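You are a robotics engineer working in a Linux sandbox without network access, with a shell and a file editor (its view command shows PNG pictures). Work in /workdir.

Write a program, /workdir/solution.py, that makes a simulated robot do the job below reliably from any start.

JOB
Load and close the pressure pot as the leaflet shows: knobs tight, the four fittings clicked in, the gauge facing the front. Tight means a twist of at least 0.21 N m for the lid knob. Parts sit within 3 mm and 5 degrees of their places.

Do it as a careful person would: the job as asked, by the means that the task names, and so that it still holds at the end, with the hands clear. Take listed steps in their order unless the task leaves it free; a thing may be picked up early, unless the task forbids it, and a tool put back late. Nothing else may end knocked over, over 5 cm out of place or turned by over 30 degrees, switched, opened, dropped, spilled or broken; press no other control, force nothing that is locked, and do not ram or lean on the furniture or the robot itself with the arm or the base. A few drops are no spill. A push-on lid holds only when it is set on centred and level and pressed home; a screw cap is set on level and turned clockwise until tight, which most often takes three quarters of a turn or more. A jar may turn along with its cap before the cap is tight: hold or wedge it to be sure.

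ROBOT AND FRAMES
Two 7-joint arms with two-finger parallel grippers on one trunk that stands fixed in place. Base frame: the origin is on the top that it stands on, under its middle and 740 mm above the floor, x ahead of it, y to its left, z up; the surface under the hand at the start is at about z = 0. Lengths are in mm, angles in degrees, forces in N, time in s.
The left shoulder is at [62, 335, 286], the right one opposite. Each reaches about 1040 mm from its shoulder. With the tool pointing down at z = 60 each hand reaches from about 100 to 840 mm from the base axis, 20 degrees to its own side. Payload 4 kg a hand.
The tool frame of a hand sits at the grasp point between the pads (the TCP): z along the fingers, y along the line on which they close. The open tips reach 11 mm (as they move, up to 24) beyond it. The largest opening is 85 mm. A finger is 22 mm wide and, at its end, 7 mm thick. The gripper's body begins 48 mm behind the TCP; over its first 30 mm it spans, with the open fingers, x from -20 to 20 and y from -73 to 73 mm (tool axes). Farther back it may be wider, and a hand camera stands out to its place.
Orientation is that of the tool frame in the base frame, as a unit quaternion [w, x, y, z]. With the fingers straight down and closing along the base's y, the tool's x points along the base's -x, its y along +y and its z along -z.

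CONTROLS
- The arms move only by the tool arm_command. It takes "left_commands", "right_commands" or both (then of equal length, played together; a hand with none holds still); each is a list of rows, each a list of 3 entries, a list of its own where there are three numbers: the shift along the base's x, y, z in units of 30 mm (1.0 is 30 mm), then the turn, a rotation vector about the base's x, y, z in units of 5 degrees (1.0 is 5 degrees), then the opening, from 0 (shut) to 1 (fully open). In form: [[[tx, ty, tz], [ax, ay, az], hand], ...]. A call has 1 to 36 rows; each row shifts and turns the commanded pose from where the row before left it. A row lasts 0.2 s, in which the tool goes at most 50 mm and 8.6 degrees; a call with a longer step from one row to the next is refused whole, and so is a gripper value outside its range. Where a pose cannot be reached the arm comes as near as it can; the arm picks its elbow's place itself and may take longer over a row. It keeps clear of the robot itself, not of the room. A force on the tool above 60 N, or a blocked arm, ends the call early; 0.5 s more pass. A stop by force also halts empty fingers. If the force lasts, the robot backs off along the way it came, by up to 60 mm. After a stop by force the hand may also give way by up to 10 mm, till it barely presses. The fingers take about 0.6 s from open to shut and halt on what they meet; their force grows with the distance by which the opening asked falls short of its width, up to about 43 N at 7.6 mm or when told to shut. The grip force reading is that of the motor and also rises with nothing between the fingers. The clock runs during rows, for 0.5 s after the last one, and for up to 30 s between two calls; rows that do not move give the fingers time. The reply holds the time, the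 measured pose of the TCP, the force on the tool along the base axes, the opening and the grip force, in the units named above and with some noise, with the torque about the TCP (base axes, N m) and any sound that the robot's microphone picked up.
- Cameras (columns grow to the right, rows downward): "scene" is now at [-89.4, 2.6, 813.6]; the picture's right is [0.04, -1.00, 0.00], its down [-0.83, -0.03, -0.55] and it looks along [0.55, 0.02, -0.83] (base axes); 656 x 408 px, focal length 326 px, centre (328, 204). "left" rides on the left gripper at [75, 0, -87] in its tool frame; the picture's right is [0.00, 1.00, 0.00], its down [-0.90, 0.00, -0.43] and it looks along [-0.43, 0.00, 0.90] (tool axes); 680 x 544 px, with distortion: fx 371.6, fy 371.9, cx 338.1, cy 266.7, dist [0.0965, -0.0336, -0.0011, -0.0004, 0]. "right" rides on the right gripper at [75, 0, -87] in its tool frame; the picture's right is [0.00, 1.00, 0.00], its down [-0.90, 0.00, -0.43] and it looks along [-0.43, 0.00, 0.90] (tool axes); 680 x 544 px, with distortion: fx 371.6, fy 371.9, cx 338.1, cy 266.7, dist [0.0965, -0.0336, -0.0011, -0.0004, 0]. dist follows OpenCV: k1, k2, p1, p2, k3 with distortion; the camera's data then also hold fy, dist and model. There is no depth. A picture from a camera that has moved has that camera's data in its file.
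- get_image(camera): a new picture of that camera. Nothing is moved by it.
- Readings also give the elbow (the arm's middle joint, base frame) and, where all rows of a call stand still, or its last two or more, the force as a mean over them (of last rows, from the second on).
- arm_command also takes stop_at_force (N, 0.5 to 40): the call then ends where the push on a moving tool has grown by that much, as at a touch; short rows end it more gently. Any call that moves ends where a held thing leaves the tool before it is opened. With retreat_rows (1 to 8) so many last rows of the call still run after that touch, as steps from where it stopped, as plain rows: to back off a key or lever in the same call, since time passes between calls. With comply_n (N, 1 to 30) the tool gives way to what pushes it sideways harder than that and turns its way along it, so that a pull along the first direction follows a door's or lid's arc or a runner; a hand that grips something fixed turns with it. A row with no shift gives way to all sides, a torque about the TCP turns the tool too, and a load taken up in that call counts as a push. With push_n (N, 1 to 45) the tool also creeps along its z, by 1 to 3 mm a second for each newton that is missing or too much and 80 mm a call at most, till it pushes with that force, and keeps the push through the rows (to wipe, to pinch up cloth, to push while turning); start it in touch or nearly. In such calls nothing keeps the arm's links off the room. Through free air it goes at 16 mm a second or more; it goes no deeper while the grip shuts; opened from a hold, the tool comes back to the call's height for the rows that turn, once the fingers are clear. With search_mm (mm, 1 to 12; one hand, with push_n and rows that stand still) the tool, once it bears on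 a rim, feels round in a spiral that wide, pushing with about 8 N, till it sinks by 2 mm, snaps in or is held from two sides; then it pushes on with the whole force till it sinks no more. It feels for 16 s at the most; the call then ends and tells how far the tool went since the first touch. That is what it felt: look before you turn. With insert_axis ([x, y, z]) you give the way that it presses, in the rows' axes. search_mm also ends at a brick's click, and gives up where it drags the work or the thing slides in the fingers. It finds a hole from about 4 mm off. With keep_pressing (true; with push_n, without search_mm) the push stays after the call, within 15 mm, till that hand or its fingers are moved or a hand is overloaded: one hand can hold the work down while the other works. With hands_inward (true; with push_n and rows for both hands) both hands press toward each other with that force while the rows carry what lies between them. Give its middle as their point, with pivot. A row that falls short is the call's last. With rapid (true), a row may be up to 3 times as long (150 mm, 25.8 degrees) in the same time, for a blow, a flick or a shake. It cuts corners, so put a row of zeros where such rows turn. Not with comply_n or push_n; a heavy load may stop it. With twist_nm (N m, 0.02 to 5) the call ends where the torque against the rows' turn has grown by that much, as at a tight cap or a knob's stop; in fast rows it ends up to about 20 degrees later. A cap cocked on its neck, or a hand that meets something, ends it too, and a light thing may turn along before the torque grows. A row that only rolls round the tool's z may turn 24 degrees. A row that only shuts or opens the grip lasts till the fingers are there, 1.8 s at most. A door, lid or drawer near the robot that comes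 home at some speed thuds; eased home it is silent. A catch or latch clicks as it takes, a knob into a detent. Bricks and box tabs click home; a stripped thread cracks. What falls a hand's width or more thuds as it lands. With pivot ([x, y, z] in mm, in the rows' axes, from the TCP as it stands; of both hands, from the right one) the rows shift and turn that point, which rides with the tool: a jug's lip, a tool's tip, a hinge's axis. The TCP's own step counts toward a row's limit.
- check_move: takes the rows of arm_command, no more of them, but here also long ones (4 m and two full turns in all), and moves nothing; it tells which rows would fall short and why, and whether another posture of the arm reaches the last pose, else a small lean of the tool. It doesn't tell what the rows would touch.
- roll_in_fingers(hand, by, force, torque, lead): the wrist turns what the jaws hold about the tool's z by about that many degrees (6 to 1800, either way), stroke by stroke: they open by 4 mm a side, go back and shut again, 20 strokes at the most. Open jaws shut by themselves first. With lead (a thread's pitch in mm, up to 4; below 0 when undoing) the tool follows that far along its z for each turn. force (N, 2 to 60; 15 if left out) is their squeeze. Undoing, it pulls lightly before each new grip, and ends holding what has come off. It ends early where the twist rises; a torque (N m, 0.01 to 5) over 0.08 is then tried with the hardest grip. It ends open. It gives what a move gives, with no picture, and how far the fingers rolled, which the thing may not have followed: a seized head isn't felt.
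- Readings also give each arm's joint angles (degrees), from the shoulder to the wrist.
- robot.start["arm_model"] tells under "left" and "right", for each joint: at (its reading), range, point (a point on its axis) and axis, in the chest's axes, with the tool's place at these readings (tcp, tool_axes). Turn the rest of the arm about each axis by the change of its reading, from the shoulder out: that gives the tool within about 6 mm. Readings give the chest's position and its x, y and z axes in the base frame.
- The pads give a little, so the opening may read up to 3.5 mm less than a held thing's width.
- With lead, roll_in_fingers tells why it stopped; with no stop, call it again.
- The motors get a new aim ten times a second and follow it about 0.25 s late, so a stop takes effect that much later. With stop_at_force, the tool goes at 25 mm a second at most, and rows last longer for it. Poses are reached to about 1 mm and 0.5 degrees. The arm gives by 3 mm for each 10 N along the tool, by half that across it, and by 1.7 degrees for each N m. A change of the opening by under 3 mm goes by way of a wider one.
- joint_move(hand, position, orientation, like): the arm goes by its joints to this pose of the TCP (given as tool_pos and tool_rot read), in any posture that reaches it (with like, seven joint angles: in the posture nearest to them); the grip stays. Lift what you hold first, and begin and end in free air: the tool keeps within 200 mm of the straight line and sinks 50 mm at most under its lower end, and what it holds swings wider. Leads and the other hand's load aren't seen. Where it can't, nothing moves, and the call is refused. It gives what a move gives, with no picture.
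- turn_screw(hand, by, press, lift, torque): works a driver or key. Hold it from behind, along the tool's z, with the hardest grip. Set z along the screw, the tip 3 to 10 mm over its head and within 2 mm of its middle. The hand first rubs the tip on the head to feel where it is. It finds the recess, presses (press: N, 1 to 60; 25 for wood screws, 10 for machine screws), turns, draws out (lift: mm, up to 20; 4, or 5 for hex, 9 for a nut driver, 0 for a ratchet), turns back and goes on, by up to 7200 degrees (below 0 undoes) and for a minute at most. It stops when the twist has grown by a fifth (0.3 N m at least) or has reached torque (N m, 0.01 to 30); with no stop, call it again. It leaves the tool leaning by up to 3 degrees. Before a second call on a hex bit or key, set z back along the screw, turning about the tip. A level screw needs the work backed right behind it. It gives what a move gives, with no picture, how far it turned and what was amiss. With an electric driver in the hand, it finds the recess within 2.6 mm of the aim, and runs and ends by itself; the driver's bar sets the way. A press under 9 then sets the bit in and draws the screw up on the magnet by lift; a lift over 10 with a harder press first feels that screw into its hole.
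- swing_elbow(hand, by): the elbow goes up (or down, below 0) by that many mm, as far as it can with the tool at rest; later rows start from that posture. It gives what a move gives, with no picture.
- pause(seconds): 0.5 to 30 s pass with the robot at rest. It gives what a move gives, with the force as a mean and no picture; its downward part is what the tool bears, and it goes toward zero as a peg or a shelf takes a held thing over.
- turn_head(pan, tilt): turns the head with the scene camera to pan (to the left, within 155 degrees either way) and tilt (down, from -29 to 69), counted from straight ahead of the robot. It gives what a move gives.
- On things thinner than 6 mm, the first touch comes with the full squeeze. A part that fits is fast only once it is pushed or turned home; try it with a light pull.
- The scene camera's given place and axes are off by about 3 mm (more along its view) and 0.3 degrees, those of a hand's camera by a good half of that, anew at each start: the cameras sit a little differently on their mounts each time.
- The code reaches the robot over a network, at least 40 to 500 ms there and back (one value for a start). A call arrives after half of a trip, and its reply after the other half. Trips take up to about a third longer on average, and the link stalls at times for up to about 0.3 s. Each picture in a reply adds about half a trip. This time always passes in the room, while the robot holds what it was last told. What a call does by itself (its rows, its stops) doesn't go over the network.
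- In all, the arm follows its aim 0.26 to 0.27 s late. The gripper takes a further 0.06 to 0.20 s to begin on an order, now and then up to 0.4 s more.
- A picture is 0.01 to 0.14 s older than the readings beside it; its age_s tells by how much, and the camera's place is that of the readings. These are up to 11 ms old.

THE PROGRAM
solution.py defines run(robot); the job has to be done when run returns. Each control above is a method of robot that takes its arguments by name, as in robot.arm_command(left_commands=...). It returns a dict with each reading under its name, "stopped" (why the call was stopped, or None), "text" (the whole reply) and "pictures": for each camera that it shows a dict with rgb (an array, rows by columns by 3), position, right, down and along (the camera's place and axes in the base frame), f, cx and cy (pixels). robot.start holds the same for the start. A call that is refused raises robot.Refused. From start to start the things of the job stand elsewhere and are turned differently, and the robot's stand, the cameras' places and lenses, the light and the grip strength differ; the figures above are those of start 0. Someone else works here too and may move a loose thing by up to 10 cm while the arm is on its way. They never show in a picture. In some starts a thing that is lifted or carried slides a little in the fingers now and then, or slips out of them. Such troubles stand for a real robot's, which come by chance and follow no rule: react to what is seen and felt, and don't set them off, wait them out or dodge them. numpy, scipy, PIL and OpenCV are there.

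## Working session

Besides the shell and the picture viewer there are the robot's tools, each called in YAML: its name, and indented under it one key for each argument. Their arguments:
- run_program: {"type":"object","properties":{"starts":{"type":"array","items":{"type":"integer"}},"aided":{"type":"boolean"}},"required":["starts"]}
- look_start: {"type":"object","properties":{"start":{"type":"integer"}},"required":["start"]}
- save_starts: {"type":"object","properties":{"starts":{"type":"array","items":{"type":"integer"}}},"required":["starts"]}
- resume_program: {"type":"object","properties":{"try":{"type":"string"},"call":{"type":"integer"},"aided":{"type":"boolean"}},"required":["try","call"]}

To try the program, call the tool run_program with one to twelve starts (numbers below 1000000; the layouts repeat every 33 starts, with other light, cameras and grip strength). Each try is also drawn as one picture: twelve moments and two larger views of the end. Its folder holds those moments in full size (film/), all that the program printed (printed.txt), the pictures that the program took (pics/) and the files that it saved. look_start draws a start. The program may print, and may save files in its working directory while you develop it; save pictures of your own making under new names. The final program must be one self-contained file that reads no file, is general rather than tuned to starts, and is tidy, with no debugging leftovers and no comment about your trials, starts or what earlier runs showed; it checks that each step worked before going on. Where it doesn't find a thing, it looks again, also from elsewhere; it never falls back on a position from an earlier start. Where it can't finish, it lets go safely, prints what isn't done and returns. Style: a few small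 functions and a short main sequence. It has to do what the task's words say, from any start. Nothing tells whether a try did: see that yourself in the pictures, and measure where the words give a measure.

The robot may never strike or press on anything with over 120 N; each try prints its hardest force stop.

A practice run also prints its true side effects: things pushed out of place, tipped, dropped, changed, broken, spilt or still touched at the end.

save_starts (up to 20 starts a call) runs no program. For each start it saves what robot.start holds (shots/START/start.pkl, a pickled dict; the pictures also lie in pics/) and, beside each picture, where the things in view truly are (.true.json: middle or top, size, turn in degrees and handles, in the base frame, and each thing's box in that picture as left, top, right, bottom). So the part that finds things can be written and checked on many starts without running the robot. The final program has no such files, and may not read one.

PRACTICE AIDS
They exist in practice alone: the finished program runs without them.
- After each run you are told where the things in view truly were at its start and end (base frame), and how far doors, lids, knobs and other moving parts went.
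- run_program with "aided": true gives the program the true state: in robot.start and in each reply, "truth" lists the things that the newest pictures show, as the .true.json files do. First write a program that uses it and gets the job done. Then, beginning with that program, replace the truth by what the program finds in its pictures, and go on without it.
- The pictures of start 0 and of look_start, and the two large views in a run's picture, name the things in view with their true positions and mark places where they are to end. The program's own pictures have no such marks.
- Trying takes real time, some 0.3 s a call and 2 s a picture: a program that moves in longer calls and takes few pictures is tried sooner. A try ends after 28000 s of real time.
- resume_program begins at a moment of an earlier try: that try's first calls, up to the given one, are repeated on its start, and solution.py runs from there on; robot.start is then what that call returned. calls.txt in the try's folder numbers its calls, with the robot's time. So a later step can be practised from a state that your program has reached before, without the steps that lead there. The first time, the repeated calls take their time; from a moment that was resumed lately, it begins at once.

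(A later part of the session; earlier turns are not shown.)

```bash
cd /workdir; wc -l src/*.py; ls runs | tail -20
```

```text
   60 src/a_geometry.py
  179 src/b_shapes.py
  295 src/c_vision.py
  154 src/d_arm.py
  172 src/e_plan.py
  310 src/f_job.py
 1170 total
015_start18
015_start20
015_start21
015_start29
015_start3
015_start30
015_start4
015_start5
015_start7
015_start8
016_start0
016_start1
017_start0
017_start1
017_start2
017_start3
017_start4
017_start5
017_start6
017_start7
```

```bash
cd /workdir; cat src/a_geometry.py src/b_shapes.py src/c_vision.py
```

```text
"""Loads and closes the pressure pot. Lengths in mm, angles in degrees, poses as 4x4 matrices in the base frame."""
import contextlib
import itertools
from dataclasses import dataclass

import cv2
import numpy as np
from scipy.optimize import least_squares
from scipy.spatial import ConvexHull
from scipy.spatial.transform import Rotation

inv, norm = np.linalg.inv, np.linalg.norm


# ---------------------------------------------------------------- poses

def shift(x=0.0, y=0.0, z=0.0):
    T = np.eye(4)
    T[:3, 3] = x, y, z
    return T


def turn(axis, angle):
    i, j = {'x': (1, 2), 'y': (2, 0), 'z': (0, 1)}[axis]
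    T = np.eye(4)
    T[i, i] = T[j, j] = np.cos(np.radians(angle))
    T[j, i] = np.sin(np.radians(angle))
    T[i, j] = -T[j, i]
    return T


def motion(step):
    """The pose for a shift (first three numbers) and a rotation vector (last three)."""
    T = shift(*step[:3])
    T[:3, :3] = cv2.Rodrigues(np.radians(np.asarray(step[3:], float)))[0]
    return T


def difference(a, b):
    """The shift and the rotation vector, in base axes, that take pose a to pose b."""
    return np.r_[b[:3, 3] - a[:3, 3], Rotation.from_matrix(b[:3, :3] @ a[:3, :3].T).as_rotvec(degrees=True)]


def nudged(T, step):
    """Pose T shifted and turned about its own origin, in base axes."""
    return shift(*T[:3, 3]) @ motion(step) @ shift(*-T[:3, 3]) @ T


def apply(T, points):
    return np.asarray(points, float) @ T[:3, :3].T + T[:3, 3]


def heading(vector):
    return np.degrees(np.arctan2(vector[1], vector[0]))


def angle_between(a, b):
    return np.degrees(np.arccos(np.clip(a @ b / norm(a) / norm(b), -1, 1)))


# ---------------------------------------------------------------- shapes

COLOURS = 'unseen blue green crimson red orange yellow brass wood black white grey shade table'.split()
PALE = ' white grey shade table'
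PLAIN = PALE + ' black blue'


class Solid:
    """A convex piece of a thing. Its look is 'expected colours / tolerated colours'."""

    def __init__(self, look, points, facing=None):
        self.look, self.points, self.facing = look, np.array(points, float), facing
        expected, tolerated = (part.split() for part in look.split('/'))
        self.match = np.array([0] + [1 if c in expected else 0 if c in tolerated else -1 for c in COLOURS[1:]])

    def placed(self, T):
        return Solid(self.look, apply(T, self.points), None if self.facing is None else T[:3, :3] @ self.facing)


def circle(r, at=(0, 0), n=32):
    a = np.linspace(0, 2 * np.pi, n, endpoint=False)
    return np.c_[r * np.cos(a), r * np.sin(a)] + at


def rectangle(a, b, chamfer=0, at=(0, 0)):
    corner = (a, b - chamfer), (a - chamfer, b)
    return np.array([(i * x, j * y) for i in (-1, 1) for j in (-1, 1) for x, y in corner]) + at


def prism(look, outline, *heights):
    return Solid(look, [(x, y, z) for z in heights for x, y in outline])


def lathe(look, *profile, at=(0, 0)):
    return Solid(look, [(x, y, z) for z, r in profile for x, y in circle(r, at)])


def rod(look, r, bottom, top, at=(0, 0)):
    return lathe(look, (bottom, r), (top, r), at=at)


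def cap(look, r, bottom, top, chamfer):
    return lathe(look, (bottom, r), (top - chamfer, r), (top, r - chamfer))


def stem(r):
    return lathe(BRASS + ' shade', (0, r - 1.2), (1.5, r), (12, r))


def face(look, outline, z):
    """A flat marking, seen from above only."""
    return Solid(look, [(x, y, z) for x, y in outline], np.array([0.0, 0.0, 1.0]))


def surface(solids, spacing):
    """Points all over the solids, about this far apart."""
    found = []
    for points in (solid.points for solid in solids if solid.facing is None):
        for a, b, c in points[ConvexHull(points).simplices]:
            n = int(max(norm(b - a), norm(c - a)) / spacing) + 1
            u, v = np.tril_indices(n + 1)
            found.append(a + np.outer(n - u, b - a) / n + np.outer(v, c - a) / n)
    found = np.vstack(found)
    return found[np.unique(np.round(found / spacing) @ [1, 1e3, 1e6], return_index=True)[1]]


def corners(boxes):
    return np.reshape(boxes, (-1, 3, 2))[:, range(3), list(itertools.product((0, 1), repeat=3))].reshape(-1, 3)


STUDS = [78 * turn('z', a)[:2, 0] for a in (180, 70, -70)]
SOCKETS = {'regulator': (-23, 32.8), 'valve': (-23, -32.8), 'gauge': (40, 0)}
DIAL = shift(z=46) @ turn('y', -90)
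LOBES = circle(16.5 + 1.5 * np.cos(np.linspace(0, 12 * np.pi, 48, endpoint=False)), n=48)
STEEL, BRASS, HOLE = 'grey white /', 'brass yellow / wood orange black', '/ wood brass yellow' + PLAIN

# The front of the pot and of the lid, and the face of the gauge, look along their own -x.
SHAPES = {
    'robot': [rod('/' + PLAIN, 48, 0, 130), rod('/' + PLAIN, 25, 130, 800, (-45, 0))]
             + [rod('/' + PLAIN, 50, 0, 340, (60, y)) for y in (-330, 330)],
    'pot': [prism('blue / grey black white', rectangle(75, 75, 10), 0, 8), rod('/' + PLAIN, 52, 8, 118)]
           + [prism(STEEL, [(60, -14), (60, 14), (87, 10), (87, -10)], 116, 128).placed(turn('z', heading(s)))
              for s in STUDS]
           + [rod(STEEL, 65.6, 118, 128), rod('white grey /', 52, 128, 131.5), face('black blue / grey', circle(48), 131.5)]
           + [rod('grey white / black shade', 4, 128, 160.5, s) for s in STUDS],
    'leaflet': [prism('/' + PLAIN, rectangle(92, 200, at=(102, 0)), 0, 3)]
               + [solid.placed(turn('y', -60)) for solid in (prism('/' + PLAIN, rectangle(50, 210, at=(52, 0)), -3, 0),
                                                             prism('/' + PLAIN, rectangle(100, 210, at=(202, 0)), -3, 0),
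                                                             face('white grey /' + PLAIN, rectangle(50, 210, at=(52, 0)), 0),
                                                             face('blue / black', rectangle(29, 30, at=(52, -100)), .1))],
    'block': [prism('/' + PALE, rectangle(28, 28, 5), 0, 86), face('white / grey', rectangle(28, 28, 5), 86),
              face('black shade / grey', circle(12.5), 86)],
    'rack': [prism('/' + PALE, rectangle(88, 28, 7), 0, 25), face('white / grey', rectangle(88, 28, 7), 25)],
    'stand': [rod('black / grey', 32, 0, 6), rod('/' + PALE, 8, 6, 140)],
    'bottle': [rod('/ orange brass yellow wood' + PALE, 28, 0, 70), lathe('white / grey table shade', (70, 28), (81, 28), (95, 16)),
               rod('white / grey table shade', 16, 95, 113), face('black grey shade /', circle(13), 113)],
    'strainer': [rod('black shade grey / blue', 11.5, 0, 83), rod('yellow / brass wood', 16.6, 83, 95),
                 face('/ black yellow brass wood', circle(12), 95)],
    'seal': [prism('red / orange crimson', [r * turn('z', a + b)[:2, 0] for r in (53, 63) for b in (0, 7.5, 15)], 0, 7)
             for a in range(0, 360, 15)],
    'lid': [prism('blue / white grey', np.vstack([circle(66, n=48)] + [circle(13, s) for s in STUDS]), 0, 8)]
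           + [face(HOLE, circle(5, s), 8) for s in STUDS]
           + [rod(BRASS + ' grey shade', r, 8, 22, at) for r, at in zip((10.5, 11, 10), SOCKETS.values())]
           + [rod('grey white / blue black', 13, 8, 38)],
    'knob': [rod(HOLE, 9, 0, 9),
             Solid('black / grey wood', [(s * x, s * y, z) for z, s in ((9, .85), (11, 1), (20, 1), (23, .85)) for x, y in LOBES])],
    'tube': [rod('/ blue' + PALE, 3, 0, 128), rod(BRASS, 9.5, 128, 136), cap('orange / red brass wood black', 8, 136, 156, 1.5)],
    'regulator': [stem(4.5), rod('shade grey /' + PLAIN, 11, 12, 32), cap('green / black', 12.8, 32, 52, 2)],
    'valve': [stem(5.5), rod(BRASS, 10, 12, 40), cap('crimson red / black', 7.7, 40, 48, 1)],
    'gauge': [stem(3.5), prism(BRASS, rectangle(7, 7), 12, 25),
              rod('black / grey', 21.5, -11, 11).placed(DIAL), face('white grey / table shade', circle(18.5), 11).placed(DIAL)],
}
VERTICES = {name: np.vstack([s.points for s in solids]) for name, solids in SHAPES.items()}
SURFACES = {name: surface(solids, {'robot': 15, 'leaflet': 10, 'pot': 5, 'lid': 5}.get(name, 3.5)) for name, solids in SHAPES.items()}
SURFACES['pot'] = SURFACES['pot'][norm(SURFACES['pot'][:, :2], axis=1) > 47]

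# How each thing is searched for: the colours, place and radius of its most telling patch; the turns about its
# own z that look different; the tilts, other than upright, in which it may lie.
SIGNS = {
    'pot': ('black blue', (0, 0, 131), 48, range(0, 360, 10), ()),
    'leaflet': ('blue', (26, -100, 45), 30, range(0, 360, 10), ()),
    'lid': ('blue', (0, 0, 8), 75, range(0, 360, 15), ()),
    'seal': ('red', (0, 0, 5), 66, [0], ()),
    'rack': ('white', (0, 0, 25), 60, range(0, 180, 10), ()),
    'block': ('white', (0, 0, 86), 30, range(0, 90, 15), ()),
    'bottle': ('white', (0, 0, 90), 26, [0], [('y', 90)]),
    'stand': ('black', (0, 0, 6), 32, [0], ()),
    'strainer': ('yellow', (0, 0, 90), 17, [0], [('y', 86)]),
    'tube': ('orange', (0, 0, 148), 9, [0], [('y', 87)]),
    'regulator': ('green', (0, 0, 43), 13, [0], [('y', 88)]),
    'valve': ('crimson red', (0, 0, 45), 8, [0], [('y', 90)]),
    'gauge': ('black white', (0, 0, 46), 20, range(0, 360, 20), [('y', 83), ('y', -83), ('x', 65), ('x', -65)]),
    'knob': ('black', (0, 0, 17), 17, range(0, 60, 20), [('y', 180), ('y', 65)]),
}
FIXTURES = 'pot', 'leaflet', 'rack', 'block', 'stand'
HOLDER_HEIGHT = {'tube': 12, 'seal': 12, 'lid': 6}
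HIDDEN_WHEN_SUNK = {'bottle': 2, 'strainer': 1, 'tube': 1, 'regulator': 1, 'valve': 1, 'gauge': 1}


@dataclass(eq=False)
class Thing:
    """A thing at a pose. It is sunk once it has been put in or on the pot."""
    name: str
    pose: np.ndarray
    sunk: bool = False

    def at(self, pose):
        return Thing(self.name, pose, self.sunk)

    @property
    def solids(self):
        return SHAPES[self.name][HIDDEN_WHEN_SUNK.get(self.name, 0) * self.sunk:]

    @property
    def points(self):
        return apply(self.pose, VERTICES[self.name])

    @property
    def centre(self):
        return apply(self.pose, np.vstack([solid.points for solid in self.solids]).mean(0))

    @property
    def tilt(self):
        return angle_between(self.pose[:3, 2], np.array([0, 0, 1]))


def tip_reach(width):
    """How far the finger tips stand beyond the TCP at this opening."""
    return np.sqrt(57.15 ** 2 - (min(width, 85) / 2 - 6) ** 2) - 33


def finger_boxes(width):
    """Boxes (x0, x1, y0, y1, z0, z1 in the tool frame) round both fingers, the links and the palm."""
    y, z = width / 2, tip_reach(width)
    half = [(-11, 11, y, y + 7, z - 38, z), (-11, 11, y, y + 13, z - 38, z - 7), (-19, 19, y, y + 27, z - 56, z - 34),
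            (-19, 19, min(y, 20), min(y + 45, 73), -48, min(z - 48, -30))]
    return half + [(a, b, -d, -c, e, f) for a, b, c, d, e, f in half] + [(-20, 20, -62 - y / 4, 62 + y / 4, -92, -48)]


# ---------------------------------------------------------------- seeing

CAMERA = np.array([75, 0, -87])
MOUNT = shift(*CAMERA) @ turn('y', -25.5) @ turn('z', 90)


def colour_classes(rgb):
    """The index in COLOURS of each pixel, with the table's beige as the reference for light and colour cast."""
    samples = rgb[::6, ::6].reshape(-1, 3) + 1.0
    warm, gold = np.log(samples[:, :2] / samples[:, 1:]).T
    beige = (samples.min(1) > 45) & (samples.max(1) < 254) & (abs(warm - .11) < .14) & (abs(gold - .26) < .16)
    table = np.array([175, 158, 130])
    if beige.sum() > 50:
        table = np.median(samples[beige & (abs(gold - np.percentile(gold[beige], 85, method='lower')) < .045)], 0)
    r, g, b = np.log(cv2.GaussianBlur(rgb, (0, 0), .7) * np.float32([200, 182, 145] / table) + 8).transpose(2, 0, 1)
    light, warm, gold = (r + g + b) / 3, r - g, g - b
    tests = [(warm + gold < -.22) & (gold < -.07), (warm < -.17) & (gold > .15), (warm > .42) & (gold < .15),
             (warm > .42) & (gold < .47), warm > .42, (gold > .55) & (warm < .23), gold > .55, (gold > .3) & (warm > .13),
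             light < 4.4, (gold < .16) & (light > 5.1), gold < .16, light < 4.95]
    return np.select(tests, np.arange(1, 13), 13).astype(np.uint8)


def fill(canvas, uv, value):
    cv2.fillConvexPoly(canvas, cv2.convexHull(np.int32(uv * 16 + .5)), value, cv2.LINE_8, 4)


class View:
    """An undistorted picture of a hand camera. The pixels of the hand itself count as unseen."""

    def __init__(self, picture, arm):
        self.arm, self.tool = arm, arm.pose
        self.K = np.array([[picture['f'], 0, picture['cx']], [0, picture['fy'], picture['cy']], [0, 0, 1]])
        self.adjust()
        maps = cv2.initUndistortRectifyMap(self.K, np.array(picture['dist']), None, self.K, picture['rgb'].shape[1::-1], cv2.CV_32FC1)
        self.rgb = cv2.remap(picture['rgb'], *maps, cv2.INTER_CUBIC)
        self.classes = cv2.remap(colour_classes(picture['rgb']), *maps, cv2.INTER_NEAREST)
        hand = np.zeros_like(self.classes)
        for box in finger_boxes(arm.width) + [(-32, 32, -38, 38, -92, -48)]:
            fill(hand, self.project(apply(self.tool, corners(box))), 1)
        dark = np.isin(self.classes, [COLOURS.index(c) for c in ('black', 'grey', 'shade')])
        self.classes[cv2.dilate(np.uint8(dark) & cv2.dilate(hand, np.ones((11, 11))), None) > 0] = 0
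        self.open = self.classes

    def adjust(self):
        self.pose = self.tool @ self.arm.mount
        self.matrix = self.K @ inv(self.pose)[:3]

    def project(self, points):
        p = points @ self.matrix[:, :3].T + self.matrix[:, 3]
        return p[..., :2] / np.maximum(p[..., 2:], 4)

    def layers(self, thing):
        """The thing's solids with their pixels, the hindmost first."""
        eye = apply(inv(thing.pose), self.pose[:3, 3])
        shown = [s for s in thing.solids if s.facing is None or (eye - s.points[0]) @ s.facing > 0]
        shown.sort(key=lambda s: -abs(s.points[:, 2].mean() - eye[2]))
        return [(s, self.project(apply(thing.pose, s.points))) for s in shown]

    def shows(self, point, margin=0):
        u, v = self.project(point)
        return -margin < u < self.rgb.shape[1] + margin and -margin < v < self.rgb.shape[0] + margin

    def discount(self, things):
        """Sets self.open to the colour classes without the pixels that these known things explain."""
        self.open = self.classes.copy()
        for solid, uv in (layer for thing in things for layer in self.layers(thing)):
            low, high = np.clip([uv.min(0) - 2, uv.max(0) + 3], 0, self.rgb.shape[1::-1]).astype(int)
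            part = self.open[low[1]:high[1], low[0]:high[0]]
            if part.size:
                mask = np.zeros_like(part)
                fill(mask, uv - low, 1)
                part[(cv2.dilate(mask, None) > 0) & (solid.match[part] >= 0)] = 0


def agreement(thing, views):
    """How well the thing's colours are borne out, and how much of it is seen, both summed over the views."""
    total, centre = np.zeros(2), thing.centre
    for view in (v for v in views if v.shows(centre, 60)):
        layers = view.layers(thing)
        every = np.vstack([uv for _, uv in layers])
        low, scale = every.min(0), 56 / np.ptp(every, axis=0).max()
        seen = cv2.warpAffine(view.open, np.c_[scale * np.eye(2), 8 - scale * low], (72, 72), flags=cv2.INTER_NEAREST)
        label = np.zeros_like(seen)
        for k, (_, uv) in enumerate(layers, 1):
            fill(label, (uv - low) * scale + 8, k)
        match = np.array([np.zeros(len(COLOURS))] + [s.match for s, _ in layers])
        telling = (match.max(1) > 0)[label]
        around = seen[(cv2.dilate(label, None, iterations=6) > 0) & (cv2.dilate(label, None, iterations=2) == 0)]
        clutter = np.mean((around > 0) & (around < COLOURS.index('shade')) & (around != COLOURS.index('wood')))
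        score, share = np.array([match[label, seen].sum(), np.sum(telling & (seen > 0))]) / max(telling.sum(), 50)
        total += max(score - clutter * share * (not thing.sunk), -share / 4), share
    return total


def outline(thing, view):
    """Points on the thing's visible edges: each with its place on the thing, outward normal, inner and outer match."""
    layers, label, found = view.layers(thing), np.zeros_like(view.open), []
    spacing = np.clip(np.ptp(np.vstack([uv for _, uv in layers]), axis=0).max() / 40, 1.5, 5)
    for k, (solid, uv) in enumerate(layers, 1):
        fill(label, uv, k)
        a = cv2.convexHull(np.float32(uv), returnPoints=False)[:, 0]
        b = np.roll(a, -1)
        length = norm(uv[b] - uv[a], axis=1) + 1e-9
        at = np.interp(np.arange(0, length.sum(), max(spacing, length.sum() / 400)), np.r_[0, length.cumsum()], np.arange(len(a) + 1))
        e = np.minimum(at.astype(int), len(a) - 1)
        points = solid.points[a[e]] + (solid.points[b[e]] - solid.points[a[e]]) * (at - e)[:, None]
        found.append((points, (uv[b] - uv[a])[e, ::-1] * [1, -1] / length[e, None], np.full(len(e), k)))
    points, normals, k = (np.concatenate(column) for column in zip(*found))
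    uv = view.project(apply(thing.pose, points))
    inner, outer = sample(label, uv[:, None] + normals[:, None] * [[-1.2], [2]], cv2.INTER_NEAREST).T
    looks = np.array([''] + [s.look for s, _ in layers])
    match = np.array([np.zeros(len(COLOURS))] + [s.match for s, _ in layers])
    keep = (inner == k) & (outer < k) & (looks[outer] != looks[k]) & (np.maximum(match[k], match[outer]).max(1) > 0)
    return points[keep], normals[keep], match[k[keep]], match[outer[keep]]


def sample(image, uv, how):
    return cv2.remap(image, np.float32(uv), None, how)


def edges(thing, view, reach):
    """Pairs the thing's outline with the picture's edges within reach (mm): points, normals, pixels, weights."""
    points, normals, inner, outer = outline(thing, view)
    if not len(points):
        return points, normals, normals, np.zeros(0)
    reach = np.clip(reach * view.K[0, 0] / norm(thing.centre - view.pose[:3, 3]), 2, 45)
    s = np.arange(-round(reach) - 2, round(reach) + 2.1, .5)
    line = view.project(apply(thing.pose, points))[:, None] + normals[:, None] * s[:, None]
    colour = sum(sample(view.rgb, line + k * normals[:, None, ::-1] * [1, -1], cv2.INTER_CUBIC) / 3 for k in (-1, 0, 1))
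    slope = np.pad(norm(colour[:, 2:] - colour[:, :-2], axis=2), ((0, 0), (1, 1)))
    seen, rows = sample(view.open, line, cv2.INTER_NEAREST), np.arange(len(points))
    inside, outside = seen[:, :-8], seen[:, 8:]
    fits = (np.array([.03, .5, 1])[inner[rows[:, None], inside].astype(int) + 1] * (inside > 0)
            * np.array([.1, 1, 1])[outer[rows[:, None], outside].astype(int) + 1]
            * np.where(inner[rows[:, None], outside] > 0, .3, 1) * np.where(outside > 0, 1, .3))
    before, here, after = slope[:, 3:-5], slope[:, 4:-4], slope[:, 5:-3]
    merit = fits * np.sqrt(here) * (here >= np.maximum(before, after)) * (here > 8) * np.exp(-(s[4:-4] / reach) ** 2)
    best = rows, merit.argmax(1)
    offset = .25 * (before[best] - after[best]) / np.minimum(before[best] - 2 * here[best] + after[best], -1e-6)
    pixels = line[:, 4:-4][best] + normals * np.clip(offset, -.25, .25)[:, None]
    keep = merit[best] > .6
    return points[keep], normals[keep], pixels[keep], np.sqrt(fits[best][keep]) / reach


def misfit(pose, view, pairs):
    points, normals, pixels, weights = pairs
    return np.sum((view.project(apply(pose, points)) - pixels) * normals, 1) * weights * 4


def fitted(thing, views, spread, reaches=(4, 2, 1), about=None):
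    """The thing moved onto its edges. spread: how far it may be off in each shift and turn of the frame 'about'."""
    about = shift(*thing.centre) if about is None else about
    views, local, x = [v for v in views if v.shows(thing.centre, 60)], inv(about) @ thing.pose, np.zeros(6)
    for reach in reaches:
        pairs = [edges(thing.at(about @ motion(x * spread) @ local), view, reach) for view in views]

        def residuals(x):
            return np.concatenate([misfit(about @ motion(x * spread) @ local, *each) for each in zip(views, pairs)] + [x])

        x = least_squares(residuals, x, loss=cauchy_but_last(6), max_nfev=10, ftol=1e-3).x
    return thing.at(about @ motion(x * spread) @ local)


def calibrate(arms, views, pot):
    """Finds together where exactly the pot is and how each camera sits on its mount."""
    spread, x, guess = np.r_[10, 10, .01, .01, .01, 5, ([1.7] * 3 + [.17] * 3) * len(arms)], np.zeros(6 + 6 * len(arms)), pot.pose

    def adopt(x):
        step, *mounts = (x * spread).reshape(-1, 6)
        pot.pose = guess @ motion(step)
        for arm, mount in zip(arms, mounts):
            arm.mount = MOUNT @ motion(mount)
        for view in views:
            view.adjust()

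    def residuals(x):
        adopt(x)
        return np.concatenate([misfit(pot.pose, *each) for each in zip(views, pairs)] + [x])

    for reach in (7, 4, 2, 1, 1):
        pairs = [edges(pot, view, reach) for view in views]
        adopt(x := least_squares(residuals, x, loss=cauchy_but_last(len(x)), max_nfev=10).x)


def cauchy_but_last(n):
    """A robust loss for least_squares that leaves its last n residuals, the priors, quadratic."""
    def loss(z):
        rho = np.array([np.log1p(z), 1 / (1 + z), np.zeros_like(z)])
        rho[:2, -n:] = z[-n:], np.ones(n)
        return rho
    return loss


def votes(views, colours, height):
    """The cells of a level plane, and for each the share of the views that see one of these colours there."""
    grid = np.array([[3.0, 0, 0], [0, 3, -720], [0, 0, height], [0, 0, 1]])
    wanted = np.float32([c in colours.split() for c in COLOURS])
    seen = [cv2.warpPerspective(v.open, v.matrix @ grid, (370, 480), flags=cv2.INTER_NEAREST | cv2.WARP_INVERSE_MAP) for v in views]
    cells = np.dstack([*np.meshgrid(np.arange(370), np.arange(480)), np.ones((480, 370))]) @ grid[:3].T
    return cells, sum(wanted[s] for s in seen) / (sum(np.float32(s > 0) for s in seen) + .7)


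def patches(views, colours, height, radius):
    """The few points of a level plane where the views most agree on a patch of these colours and this radius."""
    cells, share = votes(views, colours, height)
    n = round(radius / 2)
    distance = 3 * np.hypot(*np.ogrid[-n:n + 1, -n:n + 1])
    core, rim = distance <= radius, (distance > radius) & (distance <= 1.5 * radius)
    response = cv2.filter2D(share ** 2, -1, core / core.sum() - rim / rim.sum())
    peaks = (response == cv2.dilate(response, np.ones((n + 1, n + 1)))) & (response > max(.01, response.max() / 5))
    return cells[peaks][np.argsort(-response[peaks])[:6]]


def guesses(name, views, level):
    """For each way the thing may lie on a surface at this level, and each likely spot, the poses to try there."""
    colours, sign, radius, yaws, tilts = SIGNS[name]
    rests = [(shift(z=HOLDER_HEIGHT.get(name, 0)), yaws)]
    for tilt in tilts:
        lowest = Thing(name, turn(*tilt)).points[:, 2].min()
        rests.append((shift(z=-lowest) @ turn(*tilt), yaws if tilt[1] == 180 else range(0, 360, 20)))
    for rest, yaws in rests:
        x, y, z = apply(rest, sign)
        for spot in patches(views, colours, level + z, radius):
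            yield [Thing(name, shift(*spot[:2], level) @ turn('z', yaw) @ shift(-x, -y) @ rest) for yaw in yaws]


def settled(thing, views, reach=4):
    """The thing fitted to the views; upright and on its usual support unless the pictures clearly show otherwise."""
    reaches = np.geomspace(reach, 1, 4 + int(reach / 10))
    if thing.name in FIXTURES:
        return fitted(thing, views, (50, 50, .01, .01, .01, 20), reaches)
    free = fitted(thing, views, (20, 20, 4, 5, 5, 20), reaches)
    if free.tilt > 40 and len(SIGNS[thing.name][3]) == 1:
        return thing.at(shift(*free.pose[:3, 3]) @ turn('z', heading(free.pose[:3, 2])) @ turn('y', free.tilt))
    if free.tilt > {'lid': 1.5, 'seal': 3}.get(thing.name, 40):
        return free
    upright = thing.at(turn('z', heading(free.pose[:3, 0])))
    upright.pose[:3, 3] = apply(free.pose, SIGNS[thing.name][1]) - apply(upright.pose, SIGNS[thing.name][1])
    upright = fitted(upright, views, (20, 20, 4, .01, .01, 20), reaches[1:])
    for support in (0, 12) if thing.name in HOLDER_HEIGHT else (0,):
        if -5 < upright.pose[2, 3] - support < 2.5:
            upright.pose[2, 3] = support
            upright = fitted(upright, views, (20, 20, .01, .01, .01, 20), reaches[1:])
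    return free if free.tilt > 4 and agreement(free, views)[0] > 1.1 * agreement(upright, views)[0] else upright


def confirmed(thing, views):
    score, seen = agreement(thing, views)
    return seen > .3 * min(len(views), 3) and score > .33 * seen


def refuted(thing, views, share=.3):
    score, seen = agreement(thing, views)
    return seen > .4 * min(len(views), 2) and score < share * seen


def merit(thing, views):
    return agreement(thing, views)[0] * (1 if thing.tilt < 12 else .85)


def climbed(thing, views, size):
    """The thing slid and turned on its support, in ever finer steps, to where its colours fit best."""
    best = merit(thing, views)
    for step in size / np.array([6, 12, 24]):
        moves = [shift(*(turn('z', heading(thing.pose[:3, 1]) + a)[:3, 0] * step)) for a in (0, 180, 90, 270)]
        moves += [shift(*thing.centre) @ turn('z', a * step / size) @ shift(*-thing.centre) for a in (-60, 60)]
        for move in moves * 2:
            while (score := merit(trial := thing.at(move @ thing.pose), views)) > best + .005:
                thing, best = trial, score
    return thing


def best_fit(groups, views):
    """The best of groups of guessed poses after fitting, or None if the pictures bear none of them out."""
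    leaders = []
    for group in groups:
        scores = np.array([merit(thing, views) for thing in group])
        tops = (scores >= np.roll(scores, 1)) & (scores >= np.roll(scores, -1))
        leaders += [(scores[i], group[i]) for i in np.argsort(-scores) if tops[i]][:3]
    leaders.sort(key=lambda leader: -leader[0])
    fits = []
    for score, thing in leaders[:6]:
        size = np.ptp(VERTICES[thing.name][:, :2], axis=0).max()
        if not fits or score > leaders[0][0] / 2:
            fits.append(settled(climbed(thing, views, np.clip(size, 30, 200)), views, max(size / 16, 4)))
    return max((thing for thing in fits if confirmed(thing, views)), key=lambda thing: merit(thing, views), default=None)


def find(name, views, known, level=0, hints=()):
    """Searches the views for a thing that is none of the known ones."""
    for view in views:
        view.discount(known)
    return best_fit([*guesses(name, views, level), *([hint] for hint in hints)], views)
```

```bash
cd /workdir; cat src/d_arm.py src/e_plan.py
```

```text
# ---------------------------------------------------------------- arms

DOWN = turn('y', 180)
UP = np.array([0, 0, 1.0])
UPPER_ARM, FOREARM, HAND = 421, 314, 309.5
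HAND_BOXES = [(-40, 40, -40, 40, -245, -92), (-59, 99, -22, 22, -142, -81), (27, 80, -50, 50, -168, -139),
              (-53, 53, -53, 53, -360, -245)]
TRAVEL_LEVEL = 290
STILL = np.zeros(6)


class Failed(Exception):
    """A step did not work out."""


class Arm:
    """One arm with its hand and camera. What it holds is a thing whose pose is in the tool's frame."""

    def __init__(self, robot, side):
        self.robot, self.side, self.sign, self.reply = robot, side, 1 if side == 'left' else -1, robot.start
        self.shoulder = np.array([60, 330 * self.sign, 286])
        self.rest = shift(300, 480 * self.sign, 430) @ turn('z', 90 * self.sign) @ DOWN
        self.mount, self.opening = MOUNT, 85
        self.held, self.held_seen, self.held_width, self.heard = None, None, 0, ''

    @property
    def pose(self):
        T = shift(*self.reply[self.side + '_tool_pos'])
        T[:3, :3] = Rotation.from_quat(np.roll(self.reply[self.side + '_tool_rot'], -1)).as_matrix()
        return T

    @property
    def width(self):
        return self.reply[self.side + '_grip_width']

    @property
    def twist(self):
        """The torque against a clockwise turn."""
        return self.reply[self.side + '_torque'][2]

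    def frames(self, joints):
        """The frames of the upper arm, the forearm and the tool at these joint angles."""
        j1, j2, j3, j4, j5, j6, j7 = joints * np.array([self.sign, 1] * 3 + [self.sign])
        upper = shift(*self.shoulder) @ turn('z', -j1) @ turn('y', j2)
        fore = upper @ shift(z=UPPER_ARM) @ turn('z', j3) @ turn('y', j4)
        return upper, fore, fore @ shift(z=FOREARM) @ turn('z', j5) @ turn('y', j6) @ shift(z=HAND) @ turn('z', j7 + 180)

    def posture(self, pose):
        """The joint angles for a tool pose, with the elbow up."""
        wrist = apply(pose, (0, 0, -HAND)) - self.shoulder
        j4 = np.arccos(np.clip((wrist @ wrist - UPPER_ARM ** 2 - FOREARM ** 2) / (2 * UPPER_ARM * FOREARM), -1, 1))
        j2 = angle_between(wrist, UP) - heading((UPPER_ARM + FOREARM * np.cos(j4), FOREARM * np.sin(j4)))
        R = (turn('z', heading(wrist)) @ turn('y', j2 + np.degrees(j4))).T @ pose @ turn('z', 180)
        side = 1 if R[0, 2] >= 0 else -1
        j5, j6, j7 = heading(side * R[:2, 2]), side * angle_between(R[:3, 2], UP), heading(side * R[2, :2] * [-1, 1])
        return np.array([-heading(wrist), j2, 0, np.degrees(j4), j5, j6, j7]) * ([self.sign, 1] * 3 + [self.sign])

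    def strain(self, pose):
        """A cost that grows near the joints' limits and the wrist's singularity; infinite out of reach."""
        j1, j2, _, j4, j5, j6, j7 = self.posture(pose)
        room = np.array([125 - abs(j1), j2 + 40, j4 - 15, 141 - j4, 105 - abs(j5), 112 - abs(j6), abs(j6), 160 - abs(j7)])
        return np.inf if room.min() < 0 else np.sum(np.maximum(1 - room / 30, 0) ** 2)

    def within_reach(self, pose):
        """The pose, drawn level toward the shoulder as far as need be."""
        x, y, z = apply(pose, (0, 0, -HAND)) - self.shoulder
        excess = max(0, 1 - np.sqrt(max(722 ** 2 - z ** 2, 0) / (x * x + y * y)))
        return shift(-x * excess, -y * excess) @ pose

    def lowest(self, pose):
        points = corners(finger_boxes(0) + finger_boxes(self.opening) + HAND_BOXES)
        return apply(pose, points if self.held is None else np.vstack([points, self.held.points]))[:, 2].min()

    def raised(self, pose, level=TRAVEL_LEVEL):
        return self.within_reach(shift(z=max(0, level - self.lowest(pose))) @ pose)

    def sweep(self, start, goal, count):
        """Tool poses along the way that the joints take from start to goal."""
        return [self.frames(joints)[2] for joints in np.linspace(self.posture(start), self.posture(goal), count + 1)[1:]]

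    def call(self, control, **arguments):
        """Runs a control and tells whether it was stopped. Fails if what the hand held is gone."""
        self.reply = control(**arguments)
        self.heard += ' '.join(line for line in self.reply['text'].splitlines() if line.startswith('heard'))
        if self.held and self.width < self.held_width / 3:
            name = self.held.name
            self.grip(self.held_width + 20)
            raise Failed(f'the {name} slipped out of the fingers')
        return bool(self.reply['stopped'])

    def command(self, steps, **options):
        rows = [[(step[:3] / 30).tolist(), (step[3:] / 5).tolist(), self.opening / 85] for step in np.array(steps, float)]
        return any(self.call(self.robot.arm_command, **{self.side + '_commands': rows[i:i + 36]}, **options)
                   for i in range(0, len(rows), 36))

    def grip(self, opening):
        if opening > 0:
            self.held = None
        self.opening = float(min(opening, 85))
        self.command([STILL])

    def slide(self, goal, pace=40, **options):
        """Moves in a straight line, by pace mm a row, and tells whether it was stopped."""
        step = difference(self.pose, goal)
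        count = int(max(norm(step[:3]) / pace, norm(step[3:]) / 8)) + 1
        return self.command([step / count] * count + [STILL] * 2, **options)

    def move(self, goal, pace=40, **options):
        if self.slide(goal, pace, **options) or norm(difference(self.pose, goal)[:3]) > 12:
            raise Failed(f'the {self.side} arm was held up')

    def creep(self, goal, force=8):
        """Moves exactly to the goal; fails at the first touch."""
        self.move(goal, 5, stop_at_force=force)
        self.settle(goal)

    def settle(self, goal):
        for _ in range(3):
            if norm((step := difference(self.pose, goal))[:3]) > .5:
                self.command([step * .75, STILL, STILL])

    def fly(self, goal):
        """Moves by the joints, in pieces short enough for the way to be known."""
        pieces = int(norm(np.diff([pose[:3, 3] for pose in [self.pose] + self.sweep(self.pose, goal, 6)], axis=0), axis=1).sum() / 450) + 1
        for pose in self.sweep(self.pose, goal, pieces)[:-1] + [goal]:
            try:
                self.swing(pose)
            except self.robot.Refused:
                self.unwind()
                for between in self.sweep(self.pose, pose, 4)[:-1] + [pose]:
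                    self.move(between)

    def swing(self, pose):
        quaternion = np.roll(Rotation.from_matrix(pose[:3, :3]).as_quat(), 1)
        if self.call(self.robot.joint_move, hand=self.side, position=pose[:3, 3].tolist(),
                     orientation=quaternion.tolist(), like=self.posture(pose).tolist()):
            raise Failed(f'the {self.side} arm was held up')

    def unwind(self):
        """Returns to the elbow-up posture if straight moves have led the arm out of it."""
        if np.abs(self.posture(self.pose) - self.reply[self.side + '_joint angles']).max() > 70:
            with contextlib.suppress(self.robot.Refused):
                self.swing(self.pose)

    def look(self):
        return View(self.robot.get_image(camera=self.side)['pictures'][self.side], self)


def viewpoint(target, distance, yaw, slant):
    """The tool pose whose camera sees the target clear of the fingers, at this slant from the vertical."""
    return (shift(*target) @ turn('z', yaw) @ turn('y', -slant) @ shift(z=distance)
            @ turn('y', 13) @ DOWN @ shift(*-CAMERA))


# ---------------------------------------------------------------- planning

class Scene:
    """What is known of the table: the fixed things, the loose ones, and the parts that are in their places."""

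    def __init__(self, robot):
        self.arms = [Arm(robot, 'left'), Arm(robot, 'right')]
        self.fixed, self.loose, self.placed = [Thing('robot', np.eye(4))], [], []
        self.wood, self.busy = np.zeros((0, 3)), self.arms[1]

    @property
    def headroom(self):
        """How low an empty hand may fly: over anything that someone may have moved, or that is not yet known."""
        return 190 if self.named('leaflet') else TRAVEL_LEVEL

    def things(self, but=None):
        return [thing for thing in self.fixed + self.loose + self.placed if thing is not but]

    def named(self, name):
        return next((thing for thing in self.things() if thing.name == name), None)

    def other(self, arm):
        return self.arms[arm is self.arms[0]]


class Obstacles:
    """Points on everything that an arm must keep clear of, with the other arm at rest."""

    def __init__(self, scene, arm, but=None):
        other = scene.other(arm)
        links = [prism('/', rectangle(r, r), *span).placed(frame) for frame, r, span in zip(
            other.frames(other.posture(other.rest)), (55, 55, 90), ((0, UPPER_ARM + 50), (0, FOREARM + 50), (-HAND, 20)))]
        clouds = [apply(thing.pose, SURFACES[thing.name]) for thing in scene.things(but)] + [scene.wood, surface(links, 15)]
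        self.arm, self.count = arm, len(clouds)
        self.owners = np.repeat(np.arange(len(clouds)), [len(cloud) for cloud in clouds])
        self.points = np.float32([*np.vstack(clouds).T, np.ones(len(self.owners))])

    def crowding(self, poses, width, limit=np.inf):
        """A cost that grows as the hand or forearm nears the table or any obstacle; infinite at a touch or the limit."""
        gaps, hand = np.full(self.count + 1, 35, np.float32), np.float32(finger_boxes(width) + HAND_BOXES)
        for pose in poses:
            forearm = self.arm.frames(self.arm.posture(pose))[1], np.float32([(-50, 50, -50, 50, 0, FOREARM)])
            for frame, boxes in ((pose, hand), forearm):
                local, low, high = np.float32(inv(frame)[:3]) @ self.points, boxes.T[::2, :, None], boxes.T[1::2, :, None]
                near = np.flatnonzero(((local > low.min(1) - 35) & (local < high.max(1) + 35)).all(0))
                local = local.take(near, 1)[:, None]
                np.minimum.at(gaps, self.owners[near], np.maximum(low - local, local - high).max(0).min(0))
            gaps[-1] = min(gaps[-1], apply(pose, corners(hand))[:, 2].min())
            if gaps.min() < -1 or (cost := np.sum(6 / (gaps + 2) - 6 / 37)) >= limit:
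                return np.inf
        return cost

    def risk(self, way, width, limit=np.inf):
        """The cost of moving in straight lines through these poses and on up to the travelling level."""
        strain = max(self.arm.strain(pose) for pose in way)
        if strain >= limit:
            return np.inf
        return strain + self.crowding(line(way + [self.arm.raised(way[-1])]), width, limit - strain)


def line(way):
    """Poses 25 mm apart at most along straight lines through poses of one orientation."""
    return way[:1] + [shift(*(b[:3, 3] - a[:3, 3]) * share) @ a for a, b in zip(way, way[1:])
                      for share in np.linspace(0, 1, int(norm(b[:3, 3] - a[:3, 3]) / 25) + 2)[1:]]


ALL_ROUND, FLATS, LOBE_TIPS = range(0, 360, 15), range(0, 360, 60), range(30, 360, 60)
ANY_LEAN, FLAT = (0, 15, 30, 45, 60), (45, 60)

# Ways to hold each part: the point between the pads, how far below it the tips may reach, the part's width there,
# the turns about the part's z, the leans about the closing line, and a cost.
GRIPS = {
    'bottle': [((0, 0, 108), 11, 32, ALL_ROUND, ANY_LEAN, 0)],
    'strainer': [((0, 0, 91), 6.5, 33, ALL_ROUND, ANY_LEAN, 0)],
    'seal': [((0, y, 5), 3.5 + lean / 5, 10.5, ALL_ROUND, [lean], lean) for y in (-58, 58) for lean in (0, 10)],
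    'lid': [((0, 0, 33), 10, 26, ALL_ROUND, ANY_LEAN, 0)],
    'knob': [((0, 0, 16), 9, 31.5, FLATS, ANY_LEAN, 0), ((0, 0, 16), 11, 36, LOBE_TIPS, FLAT, 4)],
    'tube': [((0, 0, 149), 11, 16, ALL_ROUND, ANY_LEAN, 0), ((0, 0, 143), 7, 16, ALL_ROUND, FLAT, 1)],
    'regulator': [((0, 0, 42), 14, 25.6, ALL_ROUND, ANY_LEAN, 0), ((0, 0, 37), 9, 25.6, ALL_ROUND, FLAT, 1)],
    'valve': [((0, 0, 32), 13, 20, ALL_ROUND, ANY_LEAN, 0), ((0, 0, 25), 7, 20, ALL_ROUND, FLAT, 1)],
    'gauge': [((0, 0, 50), 14, 22, (90, 270), ANY_LEAN, 0), ((0, 0, 46), 10, 43, (0, 180), ANY_LEAN, 1),
              ((0, 0, 46), 7, 43, (0, 180), FLAT, 2)],
}
# For each part: the height of its foot in its place, how far it sinks from being free to there, and how far above
# its place it may be let go.
SEATS = {'bottle': (8, 124, 6), 'strainer': (38.3, 83, 6), 'seal': (128, 4, 6), 'lid': (135, 26, 2.5), 'knob': (147.7, 13, 5),
         'tube': (45, 128, 0), 'regulator': (145, 12, 0), 'valve': (145, 12, 0), 'gauge': (145, 12, 0)}
KEYED, CLICKING = ('lid', 'gauge'), ('tube', 'regulator', 'valve', 'gauge')


@dataclass
class Plan:
    cost: float
    arm: Arm = None
    width: float = None
    grip: np.ndarray = None
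    retreat: np.ndarray = None
    target: np.ndarray = None


def grip_pose(point, reach, width, lean):
    """The tool's pose in the part's frame."""
    depth = max((reach - 11 * abs(np.sin(np.radians(lean)))) / np.cos(np.radians(lean)), 0)
    return shift(*point) @ turn('y', lean) @ DOWN @ shift(z=depth - tip_reach(width))


def way_out(arm, pose, lift, direction=UP):
    """The pose, the pose lifted, and a pose well clear of the surroundings."""
    lifted = shift(z=lift) @ pose
    return [pose, lifted, arm.within_reach(shift(*direction * 55) @ lifted)]


def lift_for(thing):
    """How far straight up the thing must go to be free of whatever it may stand in."""
    return max(15, SEATS[thing.name][1] + 8 if thing.tilt < 20 else 0)


def best_plan(scene, thing, target):
    """The safest choice of arm and grip that serves both for picking the thing up and for putting it in its place."""
    choices = [(cost + (lean / 25) ** 2 + (arm is not scene.busy) / 2, obstacles, width,
                [turn('z', spin) @ grip_pose(point, reach, width, lean) for spin in spins])
               for arm in scene.arms for obstacles in [Obstacles(scene, arm, thing)]
               for point, reach, width, spins, leans, cost in GRIPS[thing.name] for lean in {*leans, *np.negative(leans)}]
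    if thing.name in KEYED:
        choices = [(cost, obstacles, width, [grip]) for cost, obstacles, width, grips in choices for grip in grips]
    best = Plan(40)
    for cost, obstacles, width, grips in sorted(choices, key=lambda choice: choice[0]):
        arm, sink = obstacles.arm, SEATS[thing.name][1]
        picks = [(0, way_out(arm, thing.pose @ grip, lift_for(thing)), grip, UP) for grip in grips]
        picks += [(3, way_out(arm, way[0], 15, -way[0][:3, 2]), grip, -way[0][:3, 2]) for _, way, grip, _ in picks if lift_for(thing) < 40]
        pick_cost, pick = cheapest(obstacles, [pick for pick in picks if pick[1][0][2, 2] < -.4], width + 11, best.cost - cost)
        if pick:
            puts = [(0, way_out(arm, shift(z=3) @ target @ grip, sink + 6), target @ grip) for grip in grips]
            put_cost, put = cheapest(obstacles, puts, width + 8, best.cost - cost - pick_cost)
            if put:
                best = Plan(cost + pick_cost + put_cost, arm, width, *pick[2:], put[2] @ inv(pick[2]))
    return best if best.arm else None


def cheapest(obstacles, options, width, limit):
    """Of options (a cost, a way, and more) the one with the least cost and risk, if that is under the limit."""
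    best = None
    for option in options:
        if (cost := option[0] + obstacles.risk(option[1], width, limit - option[0] - .05)) < limit:
            limit, best = cost, option
    return limit, best


def travel(scene, arm, goal):
    """Takes the tool to the goal: directly if there is ample room, else over the top of everything."""
    if arm is not scene.busy:
        cross(scene, scene.busy, scene.busy.rest)
    scene.busy = arm
    cross(scene, arm, goal)


def cross(scene, arm, goal):
    direct = [arm.pose] + arm.sweep(arm.pose, goal, 20)
    if min(map(arm.lowest, direct)) > (TRAVEL_LEVEL if arm.held else scene.headroom):
        if Obstacles(scene, arm).crowding(direct, 85) < .01:
            arm.unwind()
            return arm.fly(goal)
    for level in TRAVEL_LEVEL + np.array([0, 40, 80]):
        start, end = arm.raised(arm.pose, level), arm.raised(goal, level)
        if min(map(arm.lowest, arm.sweep(start, end, 10))) > TRAVEL_LEVEL - 10:
            break
    arm.move(start)
    arm.unwind()
    arm.fly(end)
    arm.move(goal)
```

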